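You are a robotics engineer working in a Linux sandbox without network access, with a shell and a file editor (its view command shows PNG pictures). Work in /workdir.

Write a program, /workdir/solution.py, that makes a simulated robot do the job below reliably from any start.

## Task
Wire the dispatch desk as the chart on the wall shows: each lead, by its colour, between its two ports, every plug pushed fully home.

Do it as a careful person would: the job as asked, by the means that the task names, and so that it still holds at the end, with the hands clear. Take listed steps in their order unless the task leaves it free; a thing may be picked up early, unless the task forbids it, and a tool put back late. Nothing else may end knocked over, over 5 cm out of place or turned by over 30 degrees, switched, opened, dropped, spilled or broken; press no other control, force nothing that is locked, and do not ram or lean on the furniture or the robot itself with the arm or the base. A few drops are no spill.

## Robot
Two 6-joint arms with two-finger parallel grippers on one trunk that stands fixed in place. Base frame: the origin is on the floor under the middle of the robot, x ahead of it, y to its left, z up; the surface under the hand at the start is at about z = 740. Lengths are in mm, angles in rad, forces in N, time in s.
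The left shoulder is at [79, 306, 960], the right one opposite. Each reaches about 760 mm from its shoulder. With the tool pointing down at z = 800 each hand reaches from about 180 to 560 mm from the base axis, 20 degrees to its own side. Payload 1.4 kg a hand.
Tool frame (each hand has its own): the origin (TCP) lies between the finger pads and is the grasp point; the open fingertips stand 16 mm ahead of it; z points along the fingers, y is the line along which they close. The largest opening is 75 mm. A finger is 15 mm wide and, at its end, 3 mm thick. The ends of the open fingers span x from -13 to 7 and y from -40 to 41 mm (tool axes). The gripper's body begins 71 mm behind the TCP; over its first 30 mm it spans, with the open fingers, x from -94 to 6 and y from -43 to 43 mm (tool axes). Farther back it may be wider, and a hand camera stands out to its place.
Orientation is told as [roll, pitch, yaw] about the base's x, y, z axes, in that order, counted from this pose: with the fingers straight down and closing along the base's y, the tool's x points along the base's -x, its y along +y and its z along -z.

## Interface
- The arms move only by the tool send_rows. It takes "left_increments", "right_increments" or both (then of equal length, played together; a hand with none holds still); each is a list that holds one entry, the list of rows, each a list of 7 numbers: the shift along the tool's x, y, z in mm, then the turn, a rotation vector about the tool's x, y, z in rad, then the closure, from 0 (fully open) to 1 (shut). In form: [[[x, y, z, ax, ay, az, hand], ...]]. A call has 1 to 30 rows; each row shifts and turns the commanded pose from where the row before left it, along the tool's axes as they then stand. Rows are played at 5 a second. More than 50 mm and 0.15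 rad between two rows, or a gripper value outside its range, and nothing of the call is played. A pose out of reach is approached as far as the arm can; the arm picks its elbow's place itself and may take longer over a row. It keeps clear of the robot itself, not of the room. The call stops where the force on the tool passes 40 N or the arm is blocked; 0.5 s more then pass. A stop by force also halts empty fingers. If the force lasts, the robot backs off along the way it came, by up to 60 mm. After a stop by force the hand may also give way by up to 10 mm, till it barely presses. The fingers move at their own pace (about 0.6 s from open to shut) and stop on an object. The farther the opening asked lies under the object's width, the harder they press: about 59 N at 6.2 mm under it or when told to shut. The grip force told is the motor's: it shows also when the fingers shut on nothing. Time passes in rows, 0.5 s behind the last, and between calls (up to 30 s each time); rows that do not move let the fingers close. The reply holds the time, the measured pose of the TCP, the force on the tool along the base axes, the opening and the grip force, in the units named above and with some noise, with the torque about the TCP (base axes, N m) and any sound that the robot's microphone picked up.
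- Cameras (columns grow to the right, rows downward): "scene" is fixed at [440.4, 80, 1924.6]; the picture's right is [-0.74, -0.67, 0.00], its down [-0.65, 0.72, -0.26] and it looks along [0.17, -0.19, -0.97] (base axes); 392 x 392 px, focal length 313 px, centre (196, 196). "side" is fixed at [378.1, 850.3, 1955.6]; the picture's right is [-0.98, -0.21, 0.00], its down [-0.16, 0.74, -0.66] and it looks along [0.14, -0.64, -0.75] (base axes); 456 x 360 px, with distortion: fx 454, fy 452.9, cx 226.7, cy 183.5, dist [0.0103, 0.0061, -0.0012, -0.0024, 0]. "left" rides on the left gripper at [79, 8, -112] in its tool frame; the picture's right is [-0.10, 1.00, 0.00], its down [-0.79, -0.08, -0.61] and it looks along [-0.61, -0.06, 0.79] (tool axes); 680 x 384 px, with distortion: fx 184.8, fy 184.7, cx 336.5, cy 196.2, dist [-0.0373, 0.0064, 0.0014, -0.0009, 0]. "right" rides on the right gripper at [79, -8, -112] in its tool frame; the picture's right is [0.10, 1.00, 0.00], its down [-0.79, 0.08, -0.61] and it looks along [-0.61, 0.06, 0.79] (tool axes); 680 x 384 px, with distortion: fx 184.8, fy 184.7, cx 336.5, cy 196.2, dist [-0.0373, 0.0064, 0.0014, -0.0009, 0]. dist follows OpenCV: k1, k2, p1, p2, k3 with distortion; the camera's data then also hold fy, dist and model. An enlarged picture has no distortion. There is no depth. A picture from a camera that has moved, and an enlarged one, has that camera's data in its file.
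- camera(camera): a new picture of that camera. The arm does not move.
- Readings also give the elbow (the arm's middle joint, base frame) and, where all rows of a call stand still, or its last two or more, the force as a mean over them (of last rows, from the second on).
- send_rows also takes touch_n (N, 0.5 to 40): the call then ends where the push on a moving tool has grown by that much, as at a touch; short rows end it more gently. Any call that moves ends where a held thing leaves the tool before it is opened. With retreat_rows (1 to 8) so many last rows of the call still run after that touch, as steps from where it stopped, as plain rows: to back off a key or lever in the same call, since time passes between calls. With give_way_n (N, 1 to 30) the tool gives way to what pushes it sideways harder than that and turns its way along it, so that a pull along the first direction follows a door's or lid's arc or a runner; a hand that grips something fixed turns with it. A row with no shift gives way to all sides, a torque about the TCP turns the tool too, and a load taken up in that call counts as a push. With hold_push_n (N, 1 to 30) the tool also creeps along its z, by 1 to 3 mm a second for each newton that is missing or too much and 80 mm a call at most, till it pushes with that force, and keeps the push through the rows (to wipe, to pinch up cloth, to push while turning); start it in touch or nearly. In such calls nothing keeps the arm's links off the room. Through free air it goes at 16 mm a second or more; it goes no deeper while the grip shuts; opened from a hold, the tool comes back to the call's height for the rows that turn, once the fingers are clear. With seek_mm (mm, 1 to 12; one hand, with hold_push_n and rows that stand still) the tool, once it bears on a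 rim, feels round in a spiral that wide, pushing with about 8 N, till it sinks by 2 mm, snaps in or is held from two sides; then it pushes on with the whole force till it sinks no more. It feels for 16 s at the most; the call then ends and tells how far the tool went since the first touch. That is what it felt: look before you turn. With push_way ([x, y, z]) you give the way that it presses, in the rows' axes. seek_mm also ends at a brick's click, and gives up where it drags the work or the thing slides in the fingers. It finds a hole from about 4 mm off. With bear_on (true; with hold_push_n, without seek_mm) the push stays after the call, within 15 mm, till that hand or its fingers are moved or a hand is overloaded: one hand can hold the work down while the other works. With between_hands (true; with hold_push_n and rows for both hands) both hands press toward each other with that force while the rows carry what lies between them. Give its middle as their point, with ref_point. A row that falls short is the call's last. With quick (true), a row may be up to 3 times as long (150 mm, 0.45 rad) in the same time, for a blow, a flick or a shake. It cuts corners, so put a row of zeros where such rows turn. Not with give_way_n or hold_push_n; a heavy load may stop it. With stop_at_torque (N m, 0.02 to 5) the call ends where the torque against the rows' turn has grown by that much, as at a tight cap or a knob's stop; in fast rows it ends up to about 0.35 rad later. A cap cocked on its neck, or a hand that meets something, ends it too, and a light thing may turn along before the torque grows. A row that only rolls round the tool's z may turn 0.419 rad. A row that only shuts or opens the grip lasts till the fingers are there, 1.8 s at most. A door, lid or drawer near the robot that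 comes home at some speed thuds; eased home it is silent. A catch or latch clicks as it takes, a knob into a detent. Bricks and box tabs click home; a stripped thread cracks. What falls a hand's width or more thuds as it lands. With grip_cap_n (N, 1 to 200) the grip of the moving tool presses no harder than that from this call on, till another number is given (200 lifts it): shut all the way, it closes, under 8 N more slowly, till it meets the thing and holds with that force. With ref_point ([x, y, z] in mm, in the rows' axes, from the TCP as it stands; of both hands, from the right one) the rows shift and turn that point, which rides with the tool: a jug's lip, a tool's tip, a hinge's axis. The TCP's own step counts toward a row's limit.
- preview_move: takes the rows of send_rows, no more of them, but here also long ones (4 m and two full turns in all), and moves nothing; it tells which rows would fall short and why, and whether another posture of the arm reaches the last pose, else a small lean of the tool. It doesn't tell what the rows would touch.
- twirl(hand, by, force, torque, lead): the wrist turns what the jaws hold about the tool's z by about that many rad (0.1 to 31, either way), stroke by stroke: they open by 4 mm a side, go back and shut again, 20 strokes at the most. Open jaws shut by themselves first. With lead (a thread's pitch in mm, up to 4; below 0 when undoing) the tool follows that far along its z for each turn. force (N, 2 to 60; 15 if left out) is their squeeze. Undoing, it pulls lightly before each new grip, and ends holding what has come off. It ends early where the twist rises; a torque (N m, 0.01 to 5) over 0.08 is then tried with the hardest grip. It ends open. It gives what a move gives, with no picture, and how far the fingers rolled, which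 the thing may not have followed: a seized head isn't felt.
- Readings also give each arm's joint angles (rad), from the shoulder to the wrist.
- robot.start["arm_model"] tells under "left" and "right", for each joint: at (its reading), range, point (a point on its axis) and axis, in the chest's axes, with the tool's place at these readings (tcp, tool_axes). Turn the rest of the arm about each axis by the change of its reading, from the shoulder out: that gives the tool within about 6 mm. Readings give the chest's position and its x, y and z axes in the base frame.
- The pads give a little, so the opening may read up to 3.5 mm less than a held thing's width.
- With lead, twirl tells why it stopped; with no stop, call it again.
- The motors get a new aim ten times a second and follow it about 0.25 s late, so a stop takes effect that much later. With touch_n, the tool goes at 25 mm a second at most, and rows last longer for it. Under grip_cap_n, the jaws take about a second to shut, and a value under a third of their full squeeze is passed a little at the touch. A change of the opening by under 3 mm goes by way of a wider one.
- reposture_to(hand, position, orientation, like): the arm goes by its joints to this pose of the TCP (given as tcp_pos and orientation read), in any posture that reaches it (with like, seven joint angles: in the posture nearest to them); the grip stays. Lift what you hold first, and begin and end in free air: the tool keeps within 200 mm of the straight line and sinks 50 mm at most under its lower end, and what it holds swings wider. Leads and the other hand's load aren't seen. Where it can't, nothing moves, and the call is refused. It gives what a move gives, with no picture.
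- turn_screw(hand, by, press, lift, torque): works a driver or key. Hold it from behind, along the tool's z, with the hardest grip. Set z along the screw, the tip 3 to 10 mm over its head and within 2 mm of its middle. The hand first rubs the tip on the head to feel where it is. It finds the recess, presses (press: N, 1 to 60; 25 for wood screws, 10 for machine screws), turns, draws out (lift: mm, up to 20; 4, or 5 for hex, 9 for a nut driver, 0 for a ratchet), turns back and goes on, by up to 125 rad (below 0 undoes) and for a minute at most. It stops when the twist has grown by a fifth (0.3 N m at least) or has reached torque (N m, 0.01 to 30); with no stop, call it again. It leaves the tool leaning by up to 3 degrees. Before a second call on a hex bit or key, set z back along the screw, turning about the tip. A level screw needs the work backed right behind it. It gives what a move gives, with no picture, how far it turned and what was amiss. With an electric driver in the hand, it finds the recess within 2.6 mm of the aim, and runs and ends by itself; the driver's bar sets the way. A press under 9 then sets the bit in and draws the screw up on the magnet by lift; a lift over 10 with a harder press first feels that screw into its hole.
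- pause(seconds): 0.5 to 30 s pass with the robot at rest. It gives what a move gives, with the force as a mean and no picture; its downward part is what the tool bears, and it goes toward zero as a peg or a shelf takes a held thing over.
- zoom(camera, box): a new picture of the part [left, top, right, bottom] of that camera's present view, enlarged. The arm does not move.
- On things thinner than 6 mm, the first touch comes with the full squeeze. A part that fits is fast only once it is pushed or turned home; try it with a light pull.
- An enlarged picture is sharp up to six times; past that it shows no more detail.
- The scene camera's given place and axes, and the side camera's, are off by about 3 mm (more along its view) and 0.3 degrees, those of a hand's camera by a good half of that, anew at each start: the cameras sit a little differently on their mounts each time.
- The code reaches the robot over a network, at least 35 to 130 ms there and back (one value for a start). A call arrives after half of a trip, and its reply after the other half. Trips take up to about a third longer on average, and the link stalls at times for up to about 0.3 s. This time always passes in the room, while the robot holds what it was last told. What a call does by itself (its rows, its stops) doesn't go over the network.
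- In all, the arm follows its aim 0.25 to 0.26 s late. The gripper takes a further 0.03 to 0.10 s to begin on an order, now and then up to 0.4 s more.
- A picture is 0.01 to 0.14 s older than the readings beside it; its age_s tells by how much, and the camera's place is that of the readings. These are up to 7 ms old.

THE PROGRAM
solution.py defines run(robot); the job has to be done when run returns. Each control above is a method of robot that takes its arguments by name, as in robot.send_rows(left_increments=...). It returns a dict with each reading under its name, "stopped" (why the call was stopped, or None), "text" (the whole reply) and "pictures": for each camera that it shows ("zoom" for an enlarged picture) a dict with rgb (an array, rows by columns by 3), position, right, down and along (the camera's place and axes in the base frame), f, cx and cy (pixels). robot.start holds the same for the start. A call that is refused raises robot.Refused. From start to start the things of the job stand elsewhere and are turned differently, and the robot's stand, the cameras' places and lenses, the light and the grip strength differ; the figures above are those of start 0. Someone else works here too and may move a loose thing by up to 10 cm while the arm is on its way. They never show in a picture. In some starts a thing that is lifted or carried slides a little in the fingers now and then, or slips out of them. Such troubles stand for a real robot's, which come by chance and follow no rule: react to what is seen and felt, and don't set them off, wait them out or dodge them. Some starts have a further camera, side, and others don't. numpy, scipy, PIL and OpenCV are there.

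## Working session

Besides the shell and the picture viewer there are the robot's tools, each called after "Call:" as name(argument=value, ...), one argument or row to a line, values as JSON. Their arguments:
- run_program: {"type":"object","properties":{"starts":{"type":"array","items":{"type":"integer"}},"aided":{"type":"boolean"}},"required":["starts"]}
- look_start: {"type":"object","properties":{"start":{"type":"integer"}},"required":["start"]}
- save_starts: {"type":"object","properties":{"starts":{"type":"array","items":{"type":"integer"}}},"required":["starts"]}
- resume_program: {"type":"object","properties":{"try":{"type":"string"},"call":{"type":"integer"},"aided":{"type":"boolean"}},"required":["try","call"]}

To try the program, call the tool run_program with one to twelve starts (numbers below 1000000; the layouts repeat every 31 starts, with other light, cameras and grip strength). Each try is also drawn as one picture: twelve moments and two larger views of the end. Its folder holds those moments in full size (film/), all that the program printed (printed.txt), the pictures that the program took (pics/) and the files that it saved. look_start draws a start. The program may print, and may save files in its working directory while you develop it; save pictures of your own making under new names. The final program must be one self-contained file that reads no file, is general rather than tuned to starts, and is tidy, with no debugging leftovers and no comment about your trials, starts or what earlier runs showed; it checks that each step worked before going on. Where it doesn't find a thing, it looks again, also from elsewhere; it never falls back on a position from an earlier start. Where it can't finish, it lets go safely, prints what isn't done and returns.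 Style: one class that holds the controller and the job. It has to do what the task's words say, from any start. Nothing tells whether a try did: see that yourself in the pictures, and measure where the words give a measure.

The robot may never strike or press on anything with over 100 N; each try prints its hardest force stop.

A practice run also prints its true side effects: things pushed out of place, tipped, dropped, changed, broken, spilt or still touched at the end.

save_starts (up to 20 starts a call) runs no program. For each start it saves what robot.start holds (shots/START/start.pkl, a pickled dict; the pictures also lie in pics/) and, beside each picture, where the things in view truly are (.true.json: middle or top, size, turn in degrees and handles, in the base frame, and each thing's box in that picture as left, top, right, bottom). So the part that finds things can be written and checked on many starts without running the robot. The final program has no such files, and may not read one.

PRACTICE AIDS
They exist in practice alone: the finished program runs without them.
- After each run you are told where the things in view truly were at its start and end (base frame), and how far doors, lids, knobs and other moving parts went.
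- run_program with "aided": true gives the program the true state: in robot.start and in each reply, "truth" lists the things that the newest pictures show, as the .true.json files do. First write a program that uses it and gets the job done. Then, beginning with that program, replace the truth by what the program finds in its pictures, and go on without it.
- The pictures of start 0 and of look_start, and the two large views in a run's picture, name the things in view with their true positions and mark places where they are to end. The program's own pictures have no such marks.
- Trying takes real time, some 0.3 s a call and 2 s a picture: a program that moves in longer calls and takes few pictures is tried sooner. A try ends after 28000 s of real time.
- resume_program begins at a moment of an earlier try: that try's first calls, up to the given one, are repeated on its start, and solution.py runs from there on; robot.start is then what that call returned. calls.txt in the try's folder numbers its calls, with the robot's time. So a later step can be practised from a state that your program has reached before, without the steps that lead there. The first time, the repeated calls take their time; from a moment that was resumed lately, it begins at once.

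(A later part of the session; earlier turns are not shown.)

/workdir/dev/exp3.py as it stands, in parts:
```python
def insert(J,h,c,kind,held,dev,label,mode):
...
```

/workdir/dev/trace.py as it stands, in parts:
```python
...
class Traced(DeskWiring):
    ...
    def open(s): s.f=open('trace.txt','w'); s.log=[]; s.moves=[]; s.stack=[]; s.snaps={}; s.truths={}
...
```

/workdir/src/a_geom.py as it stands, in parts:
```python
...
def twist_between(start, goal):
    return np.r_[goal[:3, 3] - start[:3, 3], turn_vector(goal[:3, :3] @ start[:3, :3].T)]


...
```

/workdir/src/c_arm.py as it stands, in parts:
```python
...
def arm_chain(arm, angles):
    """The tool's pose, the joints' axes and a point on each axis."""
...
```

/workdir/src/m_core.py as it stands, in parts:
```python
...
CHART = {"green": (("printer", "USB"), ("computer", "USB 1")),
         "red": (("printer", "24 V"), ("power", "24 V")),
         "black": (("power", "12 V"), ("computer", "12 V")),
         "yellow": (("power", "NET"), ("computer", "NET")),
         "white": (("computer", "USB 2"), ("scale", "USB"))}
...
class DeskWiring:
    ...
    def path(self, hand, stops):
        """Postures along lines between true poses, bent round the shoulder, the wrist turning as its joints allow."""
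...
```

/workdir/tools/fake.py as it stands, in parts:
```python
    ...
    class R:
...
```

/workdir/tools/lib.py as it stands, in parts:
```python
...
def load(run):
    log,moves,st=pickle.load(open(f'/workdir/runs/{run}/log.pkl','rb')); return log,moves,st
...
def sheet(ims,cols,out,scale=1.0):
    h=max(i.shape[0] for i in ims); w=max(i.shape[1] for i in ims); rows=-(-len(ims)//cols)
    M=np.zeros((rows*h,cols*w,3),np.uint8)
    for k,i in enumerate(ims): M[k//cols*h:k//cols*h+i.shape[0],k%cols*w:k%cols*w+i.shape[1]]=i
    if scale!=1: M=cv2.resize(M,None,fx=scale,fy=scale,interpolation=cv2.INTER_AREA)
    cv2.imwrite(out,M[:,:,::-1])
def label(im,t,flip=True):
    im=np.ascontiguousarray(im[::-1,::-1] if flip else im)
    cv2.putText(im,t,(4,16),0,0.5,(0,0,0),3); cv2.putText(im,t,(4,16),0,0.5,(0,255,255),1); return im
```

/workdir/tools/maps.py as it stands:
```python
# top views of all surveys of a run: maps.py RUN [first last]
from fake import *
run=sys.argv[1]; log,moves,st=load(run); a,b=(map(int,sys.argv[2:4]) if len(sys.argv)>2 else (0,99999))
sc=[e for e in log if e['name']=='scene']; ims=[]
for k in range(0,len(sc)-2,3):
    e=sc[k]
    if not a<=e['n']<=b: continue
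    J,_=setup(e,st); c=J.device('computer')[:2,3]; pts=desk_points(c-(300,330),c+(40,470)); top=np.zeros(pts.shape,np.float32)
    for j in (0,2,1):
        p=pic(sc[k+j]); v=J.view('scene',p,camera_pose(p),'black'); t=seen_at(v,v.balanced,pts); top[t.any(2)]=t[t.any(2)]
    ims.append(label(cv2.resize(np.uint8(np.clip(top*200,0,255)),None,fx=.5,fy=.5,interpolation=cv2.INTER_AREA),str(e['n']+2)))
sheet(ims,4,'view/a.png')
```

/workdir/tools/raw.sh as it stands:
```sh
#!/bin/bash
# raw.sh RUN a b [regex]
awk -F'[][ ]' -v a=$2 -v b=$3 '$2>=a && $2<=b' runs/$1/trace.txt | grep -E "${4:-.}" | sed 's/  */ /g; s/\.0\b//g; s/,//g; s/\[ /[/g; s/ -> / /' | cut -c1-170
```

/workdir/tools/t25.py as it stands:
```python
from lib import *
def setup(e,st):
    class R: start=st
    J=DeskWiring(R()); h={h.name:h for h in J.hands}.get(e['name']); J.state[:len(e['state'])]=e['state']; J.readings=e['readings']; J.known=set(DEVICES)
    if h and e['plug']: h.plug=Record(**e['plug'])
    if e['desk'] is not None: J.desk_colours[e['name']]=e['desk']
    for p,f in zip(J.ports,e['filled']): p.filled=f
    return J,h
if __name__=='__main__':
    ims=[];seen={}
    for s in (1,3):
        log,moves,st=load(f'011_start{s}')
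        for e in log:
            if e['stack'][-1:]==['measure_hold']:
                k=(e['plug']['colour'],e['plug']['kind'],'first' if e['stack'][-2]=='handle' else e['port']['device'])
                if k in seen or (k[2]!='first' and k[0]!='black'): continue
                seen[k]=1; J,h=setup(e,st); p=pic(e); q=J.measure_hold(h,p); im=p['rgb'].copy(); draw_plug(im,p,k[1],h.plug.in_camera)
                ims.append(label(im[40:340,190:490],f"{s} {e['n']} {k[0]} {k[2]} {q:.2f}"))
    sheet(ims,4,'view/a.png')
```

View /workdir/view/a.png

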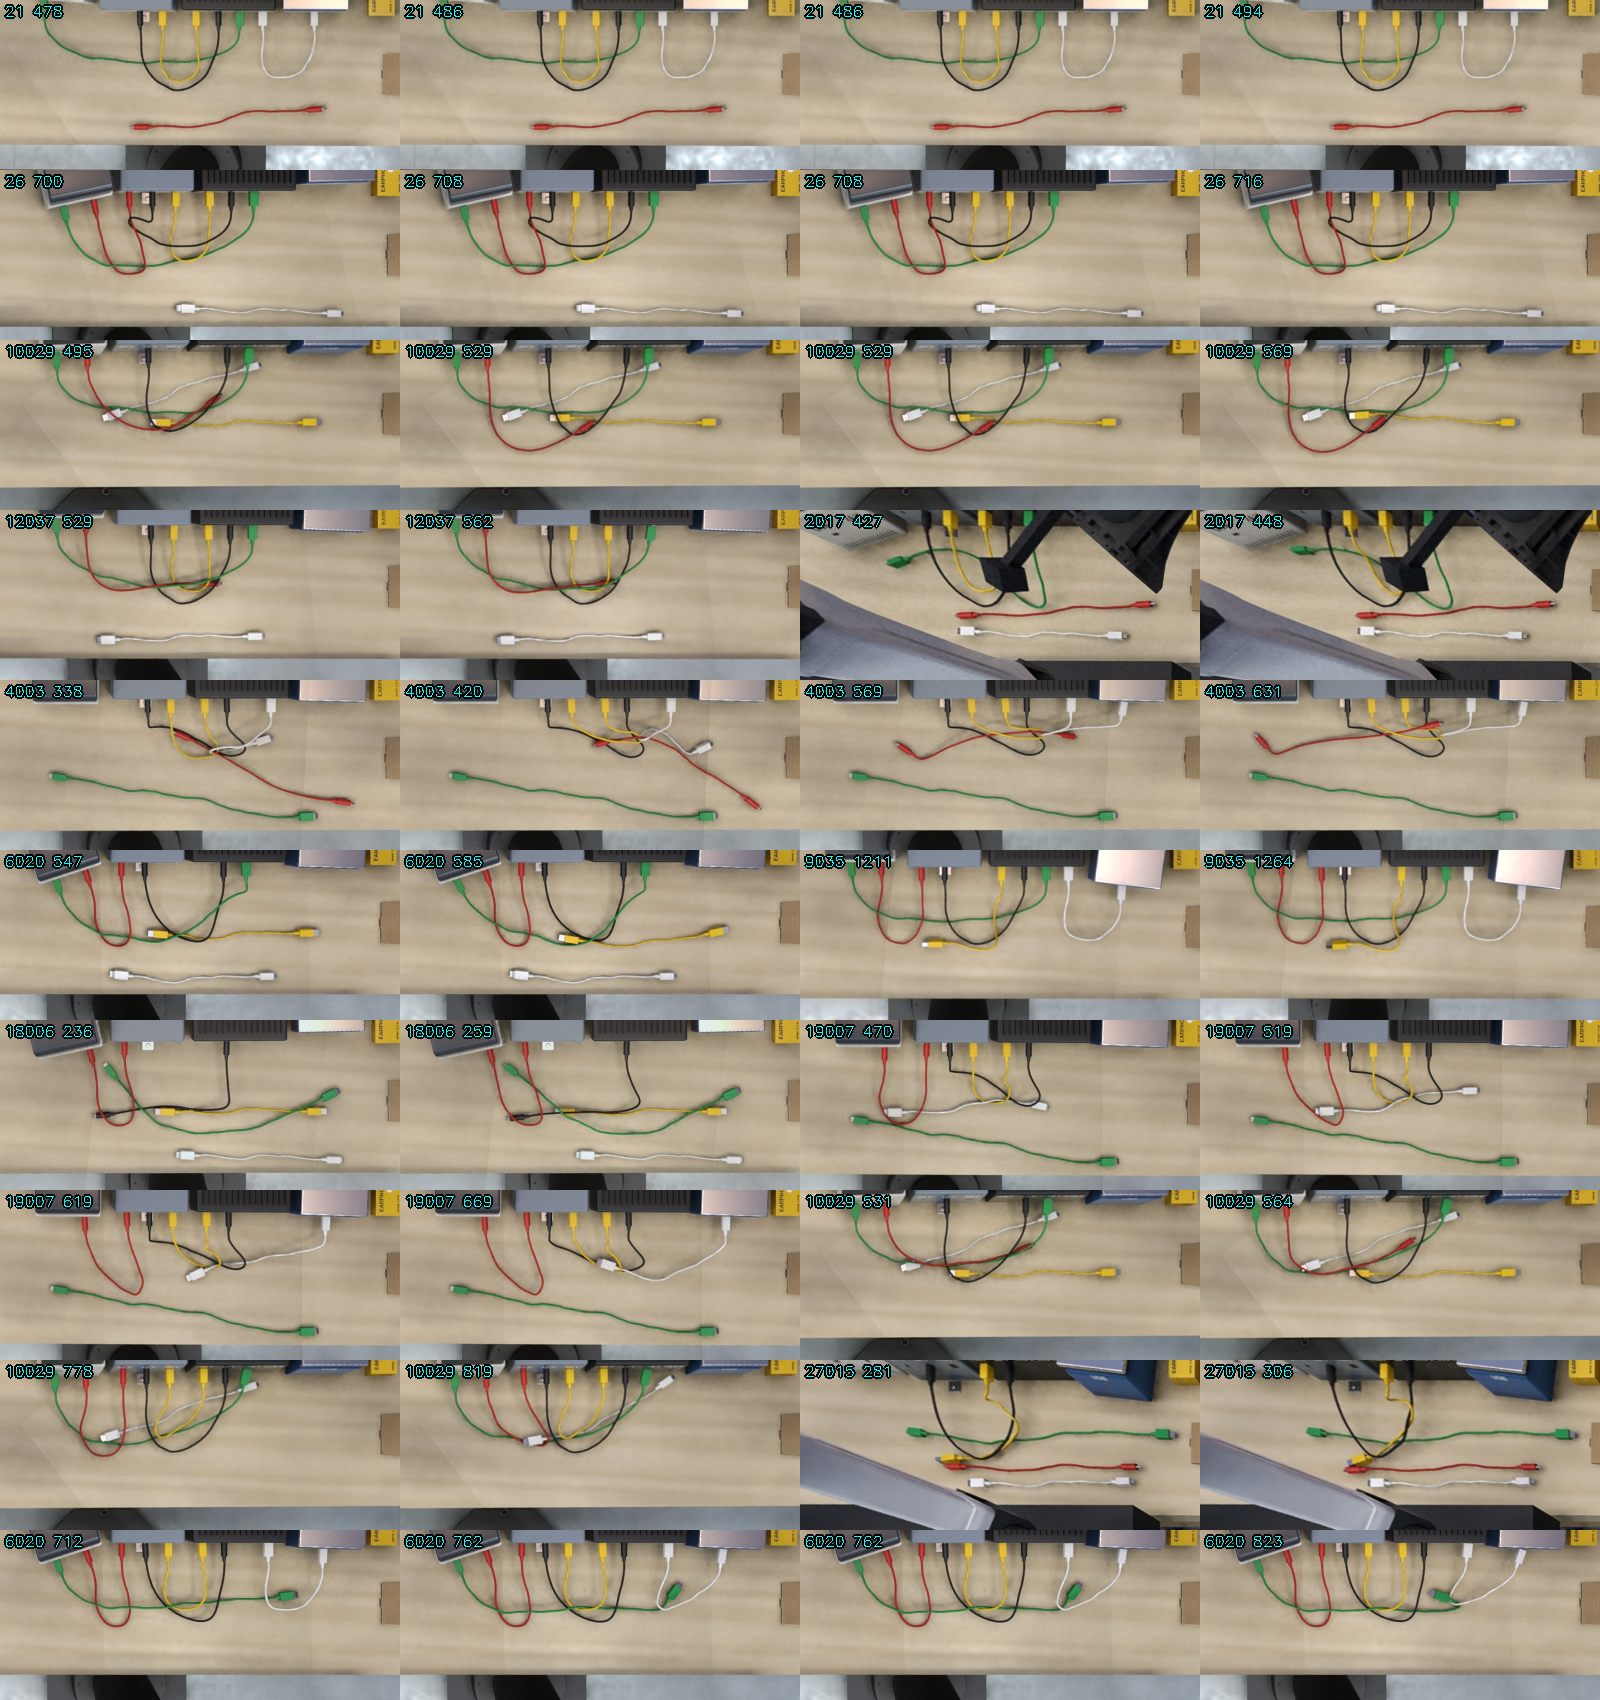

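```bash
cd /workdir && cat > tools/order.py <<'E'
# order.py PREFIX...: compact sequence of steps per run
import sys,glob,subprocess,re
out=[]
for r in sorted(sum((glob.glob(f'runs/{p}*_start*') for p in sys.argv[1:]),[])):
    run=r[5:]; L=subprocess.run(['python','tools/story.py',run],capture_output=True,text=True).stdout.split('\n')[1:]; s=[]
    for l in L:
        w=l.split()
        if len(w)<3 or w[1] in('inspect','tighten'): continue
        c=('t'+w[2][0]) if w[1]=='tug' else (w[1][0].upper() if ' OK' in l else w[1][0])
        s.append(c+('!' if '!!' in l else '')+('*' if 'turn' in l.lower() else '')+('P' if 'pop' in l else ''))
    out.append((int(run.split('start')[1])%31,run[:3],run[9:],len(s),' '.join(s)))
for o in sorted(out): print(*o)
E
python3 tools/order.py 018 019 022 023 028 030
```

```text
0 022 0 14 Y Y g G G b B B r R R w W W
0 028 22010 14 Y Y g G G b B B r R R w W W
1 023 1024 15 y Y Y b B B g G G w W W r R R
2 023 2017 20 B b! b! b! b! b! b! Y Y B G tg! g G R R W w w W
2 030 2017 13 Y Y g G G B B r R R w W W
3 023 3010 12 Y Y g G G B B R R W w W
4 023 4003 18 Y Y B b B W w! W r r r! R tr R g G g G
4 028 19007 25 Y y Y B b B R r R w! w W w! w! w! w! w! w! tw g G g G w! W
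4 030 19007 32 Y Y B b B W W r R r! r r! r! tr r! r! tr! r! g G g G r! tr! r! r! tr! r!P y! y ty y
4 030 4003 40 Y Y B b B W w! w! tw w! w!P W tw w! w! tw! g G g G r R tr R w!P w! W tw w! w! tw tw w!P W w! tw w! w! tw w
5 023 5027 13 Y Y B B g G G w W W r R R
5 030 26014 13 Y Y g G G B B r R R w W W
6 023 6020 17 R r R G tg g B tb B g G y! Y Y w W W
6 030 6020 21 R r R y! B tb B Y Y g! w W W g! tg G g! g! tg g G
7 023 7013 13 Y Y B B g G G r R R w W W
8 018 8 12 B B Y Y g G G R R w W W
8 023 11013 12 B B Y Y g G G R R w W W
8 028 16004 12 B B Y Y g G G R R w W W
9 018 9 14 Y Y B b B g G G r R R w W W
9 023 12037 16 Y Y B B g G G r R tr! r! tr R w W W
9 028 23011 13 Y Y B B g G G r R R w W W
9 030 12037 13 Y Y B B g G G r R R w W W
10 018 10 15 Y y! Y b B B g G g G R R w W W
11 018 11 16 Y Y g G G B B r R r R w W w w! W
12 019 12 13 Y Y g G G B B W w W r R R
12 028 13001 14 Y Y g G G B B W w! w W r R R
13 019 13 26 b B b B Y Y g g! G G r r! RP r r! r! R w W W b! b! b! b! b! b
13 023 8011 17 Y Y b! b! b B B G g tg G r R R w W W
13 028 20008 14 B b B Y Y G g G r R R w W W
14 019 14 14 b B B y! Y Y g G g G R R W W
14 023 9035 28 b B B Y y y y y y y y y y y y W W y R R g G tg g! G y y y!
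14 030 27015 17 b B b B Y ty! ty y! Y g G g G R R W W
14 030 9035 14 b B b B Y Y g G g G R R W W
15 019 15 23 Y Y G G B b B r R r r r r r r r r w W W r r R
16 019 16 20 r R r R Y Y b B B W w! w! tw W g g g G g G
16 023 10029 21 b B g G G b B r! R r! r! r R Y Y tw! w! tw! W tw W
16 030 10029 22 b B g G g! B G R r! r! tr! r R Y Y w! w! tw! w W tw W
17 019 17 14 Y y! Y b B B G G r R R w W W
17 028 17005 11 Y Y b B B G G R R W W
18 019 18 14 Y Y b B B g G G r r R R W W
18 028 24012 13 Y Y b B B g G G r R R W W
19 019 19 14 Y Y g G G b B B r R R w W W
20 022 20 13 Y Y B B g G G r R R w W W
21 022 21 15 Y Y g G G B B W W r! r! r! r R R
21 028 14002 11 Y Y B B G G W W r R R
22 022 22 14 Y y! Y B b B g G G W W r R R
22 028 21009 13 Y Y B b B g G G W W r R R
23 022 23 13 Y Y g G G B B r R R w W W
23 030 28016 13 Y Y g G G B B r R R w W W
24 022 24 14 Y Y B B g G G r R r R w W W
25 022 25 14 g G G R r R Y y Y B b B W W
26 022 26 16 R r R Y Y b! B B g G G w! w! w W W
26 028 18006 29 R r R B tb! b B g! g! g! Y ty Y W w W g! G tg g g! g! g! g! g! g! g! g! tg
26 030 18006 14 R r R Y Y B tb B g G G W w W
27 022 27 15 Y Y B B r r R R g G g G w W W
27 030 25013 17 Y Y R r R g G tg gP B B tg w W W G G
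28 022 28 14 B b B Y Y g G G r R R w W W
29 022 29 14 Y Y B tb B g G G r R R w W W
30 022 30 15 B b B Y y Y g G G r R R w W W
30 028 15003 15 B b B Y ty Y g G G r R R w W W
```

```bash
cd /workdir && for a in "028_start18006 234 259" "030_start10029 529 564" "030_start27015 279 310" "023_start12037 527 562"; do echo $a; bash tools/raw.sh $a | grep -v -e track -e survey | cut -c1-190; done; python3 tools/story.py 030_start25013 | cut -c1-200 | head -22
```

```text
028_start18006 234 259
[236 361] search_from_above black (barrel 335 9 87 m0.59)(barrel 335 51 97 m0.64)(barrel 321 166 95 m0.91)(barrel 321 166 95 m0.91) cpu 1.4
[236 361] next_grasp 1 
[236 361] tug black [321.5 165.6 745.8]
[238 368] tug_goal left [328. 124. 745.5] [262.3 43.5 756.7] 
[246 378] descend -1.2 
[247 380] grip 0 1.9 z -0.7 [0 -1.1 1.9] 
[253 385] SETBACK something held the left arm back
[254 386] grip 20 20 z 38.6 [0.1 0.7 0.6] 
[259 393] search_from_above black (barrel 316 138 96 m0.86)(barrel 316 138 96 m0.85) 
[259 393] resting_place [297. 70. 746.] [80. 0. 0.] l 125 
[259 393] resting_place [297. 70. 746.] [100. 0. 0.] r 121 
[259 393] next_grasp 1 cpu 1.1
[259 393] handle black power ('right' 20 0 23 0) 6 CROWDED 148 [316. 138.] 96
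030_start10029 529 564
[531 717] search_from_above red 
[531 717] next_grasp 0 
[541 742] search_by_hand red (barrel 420 -142 -70 m0.66)(barrel 420 -142 -71 m0.61) cpu 3.2
[541 742] next_grasp 0 
[541 742] tug red [386. 41. 745.5]
[543 748] tug_goal left [386. 42. 745.5] [361.9 140.5 756.7] 
[551 758] descend -1 
[552 760] grip 0 2.7 z -0.7 [-0.5 0.7 1.3] 
[558 765] SETBACK something held the left arm back
[559 767] grip 20 19.7 z 32.5 [-0.9 -0.1 -0.4] 
[564 773] search_from_above red (barrel 430 -98 -57 m0.99) 
[564 773] resting_place [335. 16. 746.] [-60. 0. 0.] r 150 
[564 773] resting_place [335. 16. 746.] [-60. 0. 0.] l 150 
[564 773] next_grasp 1 
[564 773] handle red power ('right' 20 0 7 0) 6 CROWDED 152 [430. -98.] -57
030_start27015 279 310
[281 417] search_from_above yellow (net 302 20 98 m0.83)(net 301 18 97 m0.82)(net 302 20 98 m0.82) 
[281 417] resting_place [312. 20. 746.] [120. 0. 0.] l 180 
[281 417] resting_place [312. 20. 746.] [120. 0. 0.] r 180 
[281 417] next_grasp 1 
[281 417] tug yellow [301.7 19.8 746.1]
[283 426] tug_goal left [302. -12. 745.5] [295.6 -92.5 756.7] 
[291 435] descend 1.6 
[292 437] grip 0 3 z 2.3 [-0.4 1.2 0.6] 
[300 443] SETBACK something held the left arm back
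[301 445] grip 20 20 z 36.2 [0.4 0.9 -0.3] 
[306 452] search_from_above yellow 
[306 452] next_grasp 0 
023_start12037 527 562
[529 676] search_from_above red 
[529 676] next_grasp 0 
[539 700] search_by_hand red (barrel 345 -50 -92 m0.74)(barrel 345 -51 -90 m0.82)(barrel 345 -51 -90 m0.83) cpu 3.3
[539 700] next_grasp 1 
[539 700] tug red [345.2 -50.7 746.1]
[541 706] tug_goal left [346. -5. 745.5] [270.7 94.5 756.7] 
[550 717] descend -1.6 
[551 718] grip 0 2.4 z -1.2 [-0.6 0.9 1.7] 
[556 722] SETBACK something held the left arm back
[557 724] grip 20 20.4 z 29.5 [0.6 -1.1 0.3] 
[562 731] search_from_above red (barrel 348 -45 -83 m0.62) 
[562 731] resting_place [308. 76. 746.] [-60. 0. 0.] r 159 
[562 731] resting_place [286. 59. 746.] [-80. 0. 0.] l 129 
[562 731] next_grasp 1 
[562 731] handle red power ('left' 20 0 7 0) 6 CROWDED 200 [348. -45.] -83
030_start25013
31/92 yellow power R 40 0 19 0 10 0 447 0 95: f? h.93 d0.9 w13.3 m2.0. m1.8. m1.9. OK
72/149 yellow computer R 40 0 19 0 10 0 418 -244 -70: f? h.99 d1.9 w13.1 m1.8. m1.7. m1.8. OK
115/205 red printer R 46 0 19 0 10 6 338 34 90: f? h.97 d4.1 w10.4 m1.8. m1.7. m1.9. OK
159/265 red power L 20 0 14 0 6 CR 169 323 -133 -95: h.98 d-0.2 d0.8 w10.6 LAY 347 -98 746 -100 0 0 l 114  d0.7
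200/323 red power L 40 0 19 0 10 0 345 -101 -82: h.97 d0.4 w10.6 m1.9. m1.7. m1.7 OK
242/381 green printer L 0 0 14 0 10 115 330 176 86: h.99 d0.3 w13 LAY 391 191 745 60 0 0 l 54  d-2.1
276/427 green printer L 40 0 19 0 10 0 383 192 56: h.99 d-0.3 w12.8 m2.0. m2.0. m2.0.. m2.1 OK
344/506 tug green 309.4 -230.9 : d2.3 w1.6
368/540 green computer R 0 0 14 0 10 124 344 -176 -93: f? h.95 d2.2 w15.8 LAY 336 -132 745 80 0 0 r 174  d0.8 ! ['heard: pop, thud']
393/582 inspect green printer:.?
395/587 inspect red printer:.1.
397/589 inspect red power:.0.5
399/592 inspect yellow power:.0.
402/603 inspect yellow computer:.-1.
408/612 black power R 40 0 19 0 10 0 377 23 93: f? h.77 d2.7 w10.3 m1.5. m1.4. m1.2. OK
471/683 black computer R 40 0 19 0 10 1 375 -277 -84: f? h.87 d2 w10.4 m1.5. m0.8. m0.6. OK
531/750 tug green 251 -258 745.: d2.2 w1.6
565/792 white scale R 20 0 14 0 10 115 288 -222 -82: f? h.92 d2.6 w13 LAY 357 -319 745 -80 0 0 r 65  d-0.1
598/838 white scale R 40 0 19 0 10 0 359 -319 -79: f? h.89 d2.2 w12.8 m1.7. m1.7. m1.6. OK
659/906 white computer R 40 0 19 0 10 0 303 -138 115: f? h.87 d3 w15.7 m1.4. m1.6. m1.5. m1.5 OK
730/987 green computer R 40 0 19 0 10 0 352 -76 30: f? h.97(p-4 r13) d3.5 w16.7 w16.9 m1.4. m1.1. m1.4 OK
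```

```bash
cd /workdir && cat > tools/lag.py <<'E'
# lag.py RUN a b: lag and force per move
from fake import *
import pickle
run=sys.argv[1]; a,b=map(int,sys.argv[2:4]); log,moves,st=load(run); T=pickle.load(open(f'runs/{run}/truths.pkl','rb')) if os.path.exists(f'runs/{run}/truths.pkl') else {}
J,_=setup(log[0],st); H={h.name:h for h in J.hands}; col=sys.argv[4:] 
for n,name,stack,aim,read,F,cnt,op in moves:
    if a<=n<=b:
        h=H[name]; A,R=(arm_chain(h.arm,q)[0] for q in (aim,read)); tw=twist_between(A,R)
        print(n,name[0],stack[-1],cnt,R[:3,3].round(),'lag',(R[:3,3]-A[:3,3]).round(),np.degrees(np.linalg.norm(tw[3:])).round(1),F,op,[ (t['name'][0],np.round(t['centre']).astype(int).tolist()) for t in T.get(n,[]) if t['name'] in [c+' plug' for c in col]])
E
python3 tools/lag.py 028_start18006 246 255; python3 tools/lag.py 030_start10029 551 560;  python3 tools/lag.py 030_start27015 291 302; python3 tools/lag.py 023_start12037 550 558; python3 tools/lag.py 030_start25013 380 392
```

```text
246 l descend 2 [323. 126. 757.] lag [-1.  1.  3.] 0.7 [-3.1, 1.5, 2.5] 14.6 []
247 l grip 4 [326. 125. 757.] lag [2. 0. 3.] 0.2 [0.0, -1.1, 1.9] 1.9 []
248 l travel 1 [324. 128. 770.] lag [-2.  3. -4.] 0.5 [-0.7, 0.1, -2.0] 1.9 []
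249 l travel 1 [326. 127. 788.] lag [-1.  2. -3.] 0.3 [0.0, 0.7, -1.6] 1.9 []
250 l travel 1 [314. 113. 789.] lag [ 1.  4. -2.] 0.3 [0.0, 2.1, 0.2] 1.9 []
251 l travel 1 [315.  96. 792.] lag [15.  3.  1.] 2.9 [3.7, 0.5, -1.5] 1.9 []
252 l travel 1 [316.  83. 796.] lag [29.  6.  5.] 5.7 [6.5, 3.4, 0.8] 1.9 []
253 l travel 3 [320.  85. 797.] lag [5. 2. 1.] 1.2 [1.1, 1.6, 0.1] 1.9 []
254 l grip 4 [319.  84. 797.] lag [4. 1. 1.] 0.8 [0.1, 0.7, 0.6] 20.0 []
255 l let_go 5 [317.  86. 840.] lag [-0.  3. -3.] 0.5 [-0.5, 0.8, -0.4] 20.0 []
551 l descend 2 [393.  39. 756.] lag [ 2. -2.  4.] 0.5 [-0.6, 0.1, 1.4] 15.1 []
552 l grip 4 [393.  40. 756.] lag [ 1. -2.  4.] 0.4 [-0.5, 0.7, 1.3] 2.7 []
553 l travel 1 [391.  41. 767.] lag [-2.  1. -6.] 0.8 [0.6, -0.1, -1.0] 2.7 []
554 l travel 1 [393.  39. 785.] lag [ 0. -0. -5.] 0.4 [0.3, 0.4, -0.3] 2.7 []
555 l travel 1 [388.  56. 787.] lag [-0. -4. -3.] 0.2 [2.8, -2.8, -1.3] 2.7 []
556 l travel 1 [388.  70. 788.] lag [  6. -10.  -2.] 1.7 [2.7, -3.4, -1.3] 2.7 []
557 l travel 1 [390.  79. 790.] lag [ 13. -21.   1.] 4.9 [2.6, -4.9, -1.3] 2.7 []
558 l travel 3 [391.  74. 790.] lag [ 2. -6. -1.] 1.2 [-0.9, 0.1, -0.6] 2.7 []
559 l grip 4 [392.  74. 790.] lag [ 2. -5. -1.] 1.2 [-0.9, -0.1, -0.4] 19.7 []
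560 l let_go 5 [389.  75. 832.] lag [-1. -1. -4.] 0.6 [1.2, 0.3, 0.1] 19.7 []
291 l descend 2 [307. -12. 762.] lag [ 1. -1.  5.] 0.4 [0.5, 0.0, 2.1] 15.2 []
292 l grip 4 [308. -12. 762.] lag [ 2. -1.  5.] 0.7 [-0.4, 1.2, 0.6] 3.0 []
293 l travel 1 [306. -10. 774.] lag [-2.  3. -4.] 0.8 [1.1, -0.9, -1.3] 3.0 []
294 l travel 1 [306. -11. 789.] lag [-2.  2. -3.] 0.5 [1.9, -4.4, -1.5] 3.0 []
295 l travel 1 [307. -25. 796.] lag [1. 1. 3.] 0.4 [-1.8, 3.3, 0.5] 2.6 []
296 l travel 1 [308. -36. 795.] lag [3. 3. 2.] 0.5 [-0.4, 3.4, -0.1] 2.6 []
297 l travel 1 [310. -45. 795.] lag [7. 7. 2.] 1.4 [-1.4, 6.5, 0.3] 2.6 []
298 l travel 1 [313. -55. 795.] lag [11. 10.  2.] 2.2 [-0.8, 6.4, 0.6] 2.6 []
299 l travel 1 [315. -63. 797.] lag [15. 16.  3.] 3.7 [1.5, 7.5, 0.5] 3.0 []
300 l travel 3 [317. -59. 797.] lag [2. 4. 0.] 1.0 [1.8, 0.2, 0.3] 3.0 []
301 l grip 4 [316. -59. 796.] lag [ 1.  3. -0.] 0.8 [0.4, 0.9, -0.3] 20.0 []
302 l let_go 5 [316. -58. 838.] lag [ 1.  2. -5.] 0.5 [-0.7, 0.7, -1.4] 20.0 []
550 l descend 2 [350. -18. 761.] lag [ 3. -1.  5.] 0.5 [0.5, 0.8, 1.9] 15.0 []
551 l grip 4 [350. -18. 761.] lag [ 2. -2.  5.] 0.4 [-0.6, 0.9, 1.7] 2.4 []
552 l travel 1 [350. -17. 774.] lag [-0.  1. -5.] 0.3 [0.6, -0.7, -2.9] 2.4 []
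553 l travel 1 [350. -19. 792.] lag [ 0. -1. -4.] 0.3 [0.8, -0.5, -1.0] 2.4 []
554 l travel 1 [347. -13. 793.] lag [ 7. -8. -2.] 1.8 [3.1, -3.6, -1.4] 2.4 []
555 l travel 1 [342.  -8. 794.] lag [ 11. -17.  -1.] 4.0 [4.9, -5.5, -2.5] 2.4 []
556 l travel 3 [346. -11. 793.] lag [ 3. -3. -1.] 0.9 [0.5, 0.1, -0.7] 2.4 []
557 l grip 4 [346. -11. 793.] lag [ 3. -3. -1.] 0.9 [0.6, -1.1, 0.3] 20.4 []
558 l let_go 5 [344.  -7. 834.] lag [-0.  2. -5.] 0.4 [-0.8, 0.7, -0.7] 20.4 []
380 r take 5 [ 349. -168.  800.] lag [-2. -1. -4.] 0.8 [-0.2, -1.2, -3.5] 15.8 []
382 r travel 31 [ 340. -119.  777.] lag [0. 3. 1.] 0.7 [0.0, 0.2, 0.8] 16.0 []
383 r steer 4 [ 340. -123.  767.] lag [0. 2. 1.] 0.4 [-1.2, 0.0, 1.3] 16.0 []
384 r steer 3 [ 340. -122.  762.] lag [0. 3. 1.] 0.7 [0.7, 0.9, -0.4] 16.0 []
385 r steer 3 [ 339. -123.  757.] lag [-1.  2.  0.] 0.5 [-0.8, -0.6, -0.3] 16.0 []
386 r steer 3 [ 340. -123.  756.] lag [-1.  2.  2.] 0.5 [-0.5, 1.3, 3.0] 16.0 []
387 r descend 2 [ 340. -123.  756.] lag [-1.  1.  2.] 0.3 [0.1, 1.1, 1.6] 16.0 []
388 r grip 4 [ 338. -123.  756.] lag [-2.  1.  1.] 0.6 [0.6, 0.8, 0.5] 28.3 []
389 r let_go 5 [ 337. -124.  798.] lag [-2. -1. -4.] 0.6 [0.0, 0.9, -1.0] 28.3 []
390 r travel 21 [ 246. -471.  997.] lag [ 1.  1. -0.] 0.7 [-0.5, 1.1, -1.2] 28.1 []
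```

```bash
cd /workdir && bash tools/raw.sh 030_start25013 366 396 | cut -c1-200; python3 tools/maps.py 030_start25013 260 760; cat tools/pics.py | head -20
```

```text
[368 540] survey [-3. -3.5] 246 513 
[368 540] search_from_above green (usb_a 344 -176 -93 m0.99) 
[368 540] resting_place [435. -149. 745.] [-60. 0. 0.] r 173 
[368 540] resting_place [435. -149. 745.] [-60. 0. 0.] l 173 
[368 540] next_grasp 1 
[368 540] handle green computer ('right' 0 0 14 0) 10 124 [344. -176.] -93
[370 547] look_at_fingers False [1.4 -0.4 -1.8] 
[371 547] look_at_lying usb_a 0.95 [343.4 -173.2 742.8] [-93. 0. -1.] TRUE [351 -170 745] yaw -93 tilt 90 
[378 557] descend 2.2 
[379 559] grip 0 15.8 z 2.3 [-1 -0.9 1.6] 
[380 560] resting_place [336. -132. 745.] [80. 0. 0.] r 174 
[387 574] descend 0.8 
[388 576] grip 28 28.3 z 2.7 [0.6 0.8 0.5] 
[390 582] ! ['heard: pop thud']
[393 582] survey [-3. -3.5] 246 513 
[393 582] inspect green printer
[395 587] track ['printer'] 
[395 587] look_at_port True [487.6 170.5 2.5] TRUE [456 151 745] yaw 40 tilt 90 dev [580 183] 3 
[395 587] look_at_seated left None 
[395 587] inspect False 
[395 587] inspect red printer
from lib import *
log,moves,st=load(sys.argv[1]); ns=list(map(int,sys.argv[2:])) 
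sheet([label(pic(e)['rgb'],f"{e['n']} {e['name']} {e['stack'][-1]}") for e in log if e['n'] in ns or (not ns and e['stack'][-1]=='find_devices')],3,'view/a.png',float(os.environ.get('S',0.7)))
```

View /workdir/view/a.png

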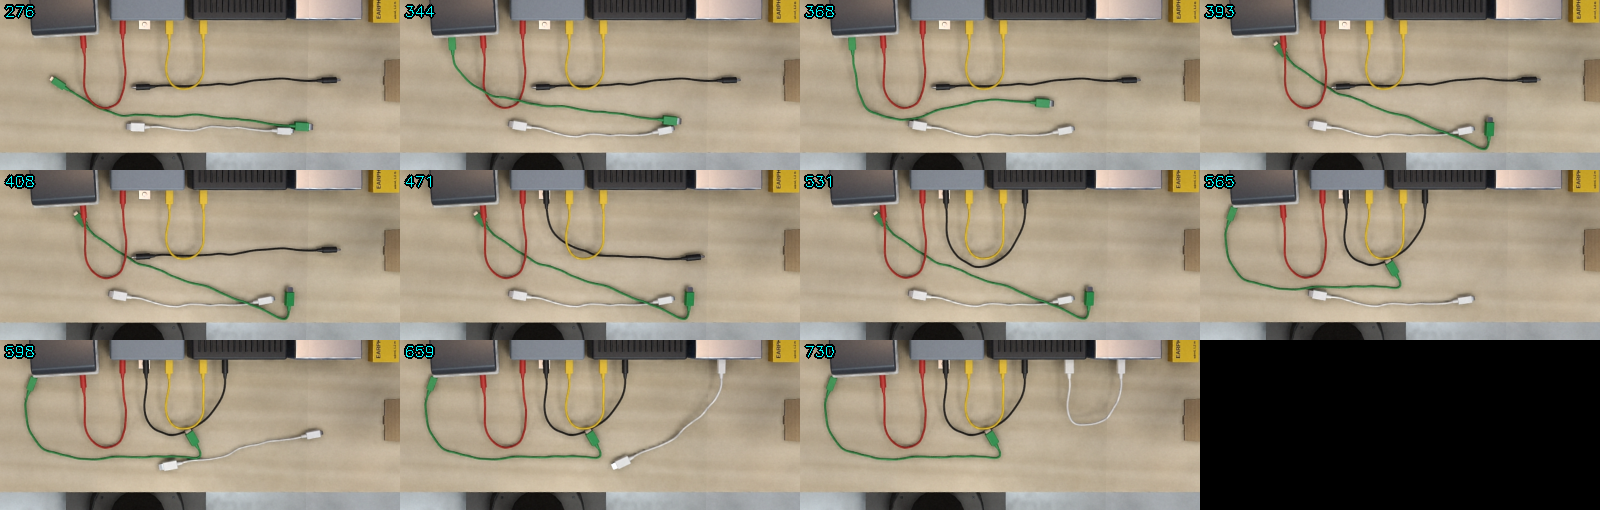

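```bash
cd /workdir && head -20 src/a_geom.py && cat > tools/t82.py <<'E'
from fake import *
import pickle
from scipy.sparse.csgraph import dijkstra
from scipy.spatial.distance import cdist
def follow_lead(mask):
    labels = ndimage.label(mask, np.ones((3, 3)))[0]
    long = [index + 1 for index, box in enumerate(ndimage.find_objects(labels)) if max(labels[box].shape) > 25]
    pixels = np.argwhere(np.isin(labels, long))[::3]
    steps = cdist(pixels, pixels)
    costs = steps + 2 * np.maximum(0, steps - 5)
    first = dijkstra(costs, indices=0).argmax()
    far, before = dijkstra(costs, indices=first, return_predecessors=True)
    course = [far.argmax()]
    while course[-1] != first:
        course.append(before[course[-1]])
    return pixels[course], np.flatnonzero(np.diff(labels[tuple(pixels[course].T)]))
D=pickle.load(open('view/firsts.pkl','rb'))
for run,d in sorted(D.items(),key=lambda kv:int(kv[0].split('start')[1])%31):
    L={c:np.float32(l) for c,l in d['leads'].items()}; out=[]
    for c in CHART:
        rest=np.max([l for o,l in L.items() if o!=c],axis=0)
        course,gaps=follow_lead((L[c]>0.4)&(L[c]>rest-float(sys.argv[1])))
        s=''
        for g in gaps:
            line=np.linspace(course[g],course[g+1],21)[2:-2].round().astype(int)
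            cov={o:ndimage.maximum_filter(l>0.4,5)[tuple(line.T)] for o,l in L.items() if o!=c}
            a=np.any(list(cov.values()),axis=0).mean()
            s+=f" {c[0]}<"+''.join(f"{o[0]}{int(v.mean()*9.9)}" for o,v in cov.items() if v.any())+f"/{np.linalg.norm(course[g]-course[g+1]):.0f}"
        out.append(f"{c[0]}{np.linalg.norm(np.diff(course,axis=0),axis=1).sum():.0f}"*(len(sys.argv)>2)+s)
    print(int(run.split('start')[1])%31,run[9:],' '.join(' '.join(out).split()))
E
time python3 tools/t82.py 0.3 1
```

```text
"""Wires the dispatch desk: finds each plug, carries it to its port and pushes it home."""

import re
from functools import lru_cache
from itertools import combinations, permutations, product
from types import SimpleNamespace as Record

import cv2
import numpy as np
from scipy import ndimage
from scipy.spatial.transform import Rotation

DESK = 740.0
HANDS = ("left", "right")
UP = np.array([0.0, 0.0, 1.0])
TOOL_DOWN = np.diag([-1.0, 1.0, -1.0])


# ------------------------------------------------------------------------------ poses and cameras

0 0 g540 r388 r<b9/6 b632 b<g0y1/135 b</165 y324 w673 w</28 w<b1/212
0 22010 g541 r390 r<b9/6 b611 b<g0y1w0/304 y326 w657 w<r0y0/244 w</31
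1 1024 g536 r387 r<w9/16 b453 b<g0/109 y324 w546 w<g0r0/234
2 2017 g380 g</102 r393 b577 b</133 b</83 y335 w341
2 2017 g543 r392 b570 b<g0/148 y333 w341
3 3010 g538 r387 b592 b<g1/145 y325 w339
4 4 g539 r387 b513 b<w9/7 b</70 y325 y<r0w6/73 w342 w<r9y1/10
4 4003 g538 r386 b522 b<w9/6 b</71 y323 y<r0w7/78 w341 w<r9y1/11
4 19007 g539 r387 b529 b<w9/7 b</75 y324 y<r0w8/77 w340 w<r9/12
4 19007 g538 r387 b530 b<w9/6 b</72 y325 y<r0w8/77 w418 w<r8y1/12 w<b1/146
4 4003 g537 r386 b522 b<w9/5 b</71 y323 y<r0w7/75 w341 w<r8y1/10
5 5 g534 r387 b405 y323 w620 w<g0b0y1/236
5 5027 g539 r390 b601 b<g0/137 y325 w607 w<g0r0b0/225
5 26014 g540 r390 b425 b<g1/120 y326 w578 w<g0r0b0y0/221
6 6 g531 g<r8/59 r357 b436 b<g1r0/122 y321 w577 w<r0/226
6 6020 g536 g<r9b5/36 g<b0/19 r337 b589 b<g1r0/152 y324 w337
6 6020 g535 g<r9b4/36 g</57 r336 b707 b<g1r0/153 b</86 y325 w655 w</280
7 7 g535 r384 b713 b<g1/113 y322 w721 w<b4/17 w<b9/205
7 7013 g539 r387 b583 b<g0w1/123 y324 w639 w</20 w<b9/218
8 8 g535 g<b9/9 r385 b458 b<g1/128 y324 w511 w<r0b0y0/274
8 11013 g535 g<b9/14 r388 b406 y322 w329
8 16004 g534 g<b9/9 r384 b522 b<w2/72 y321 w604 w<g0b0y0/225
9 9 g535 r385 r<y9/16 r<b9/9 b581 b<y9/11 b<g1/133 y323 w338
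9 12037 g538 r389 r<y9/12 r<b9/9 b575 b<y9/9 b<g1/132 y325 w338
9 23011 g535 r387 r<y9/13 r<b9/9 b405 b<y9/12 y324 w338
9 12037 g539 r389 r<y9/14 r<b9/8 b576 b<y9/10 b<g1/135 y325 w339
10 10 g533 g<b9/8 g</84 r383 b720 b<g1/260 b<g1/69 b</9 y322 w561 w<g0r0/276
11 11 g538 r390 r<w9/24 b735 b</277 b<g1/56 y325 w655 w<r8/25 w<b0/278
12 12 g535 g<y9/32 r385 b405 y324 w393 w<g0b0y0/298
12 13001 g534 g<b2y9/23 r384 b753 b</302 y323 w574 w</566
13 13 g534 g<b9/6 r386 b606 b<w1/146 y323 w336
13 8011 g536 g<b9/8 r386 b385 b</161 y324 w761 w<g0r0y1/209
13 20008 g534 g<b9/9 r383 b331 b<g1/101 y323 w625 w<g0b0y0/177
14 14 g537 g<b9/7 g<b9/6 r386 r<b9/6 b579 b</171 y323 y<b9/6 w338 w<b9/6
14 9035 g539 g<b9/7 g<b9/6 r387 r<b9/7 b371 b</204 b</161 y325 y<b9/5 w340 w<b9/5
14 27015 g537 g<b9/9 g<b9/4 r387 r<b9/5 b511 b<g1/187 y329 y<b9/10 w338 w<b9/8
14 9035 g538 g<b9/7 g<b9/7 r387 r<b9/6 b575 b</178 y324 y<b9/7 w338 w<b9/6
15 15 g536 r387 b420 b</236 y323 w583 w<r0/226
16 16 g537 g<r9b3/23 g<r9b5/71 r388 r<g9b5/18 b419 y324 w554 w<g7r4b3/48 w<g1/175
16 10029 g533 g<r9b1/29 g<r9b2/84 r385 r<g9b9/21 b407 y322 w548 w<g7r3/46 w<g1/173
16 10029 g536 g<r9b1/27 g<r9b2/85 r384 r<g9b9/19 b408 y323 w547 w<g7r3/47 w<g1/173
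17 17 g532 r383 b552 b</86 y321 w338
17 17005 g535 r385 b552 b</79 y322 w337
18 18 g537 r387 b406 y323 w342
18 24012 g539 r389 b408 y323 w341
19 19 g536 r386 b426 b<g0/133 y324 w338
20 20 g536 g<b4y9/11 g<b9/6 r382 b407 y324 w587 w</360 w</171
21 21 g534 r382 r<w9/15 b742 b<g0/314 b<g9/15 y322 w337
21 14002 g530 r382 r<w9/17 b347 b<w0/341 y320 w735 w<g0b0/369
22 22 g540 g<y9/9 g<b9/10 r389 r<w9/15 b489 b</62 y325 w337 w<r9/12
22 21009 g539 g<b5y9/9 g<b9/7 r386 r<w9/13 b408 y324 w339 w<r9/14
23 23 g536 r384 b734 b<y9/9 b</280 y321 w578 w<g0r0y0/236
23 28016 g540 r387 b761 b<y9/9 b<g0/224 y324 w669 w</5 w<b7/220
24 24 g537 r388 b590 b<w1/28 b</156 y326 w725 w<b9/9 w</23 w<b4/224
25 25 g533 r385 b584 b<g0r0/250 y325 y<r9/9 w338
26 26 g538 r386 b516 b<w1/307 y324 w716 w<g0b0/260
26 18006 g536 r385 b375 b<g0/143 y323 w339
26 18006 g537 r385 b374 b<g0/143 y324 w339
27 27 g538 r386 b699 b</267 y326 w337
27 25013 g538 r386 b553 b<r1/100 b</144 y323 w340
28 28 g534 r386 b418 y323 w590 w<g1r0b0/232
29 29 g538 g<b9/10 r387 b407 y324 w544 w<r0y1/206
30 30 g537 r384 b586 b<w1/139 y323 w773 w<g0/260 w<b8/16
30 15003 g535 r382 b581 b<w1/140 y321 w751 w<g0r0y1/195 w</32
real	0m25.647s
user	0m24.401s
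sys	0m1.400s
```

```bash
cd /workdir && sed -i "s/^for run,(x,y) in .*/for run,(x,y) in (('030_start10029',(470,-280)),('028_start21009',(300,-60)),('030_start6020',(430,-180))):/" tools/t81.py && python3 tools/t81.py && cp view/a.png view/b.png && python3 - <<'E'
import sys; sys.path.insert(0,'tools')
from fake import *
import pickle
D=pickle.load(open('view/firsts.pkl','rb'))
COL=dict(green=(0,200,0),red=(255,0,0),black=(60,60,255),yellow=(255,220,0),white=(255,255,255))
ims=[]
for run in ('022_start0','023_start7013','030_start6020','030_start2017','018_start10','030_start28016'):
    d=D[run]; b=np.uint8(np.clip(sum(np.float32(d['leads'][c])[...,None]*COL[c] for c in COL)+40*d['free'][...,None],0,255)); ims.append(label(b,run))
sheet(ims,2,'view/a.png',0.7)
E
```

```text
(no output)
```

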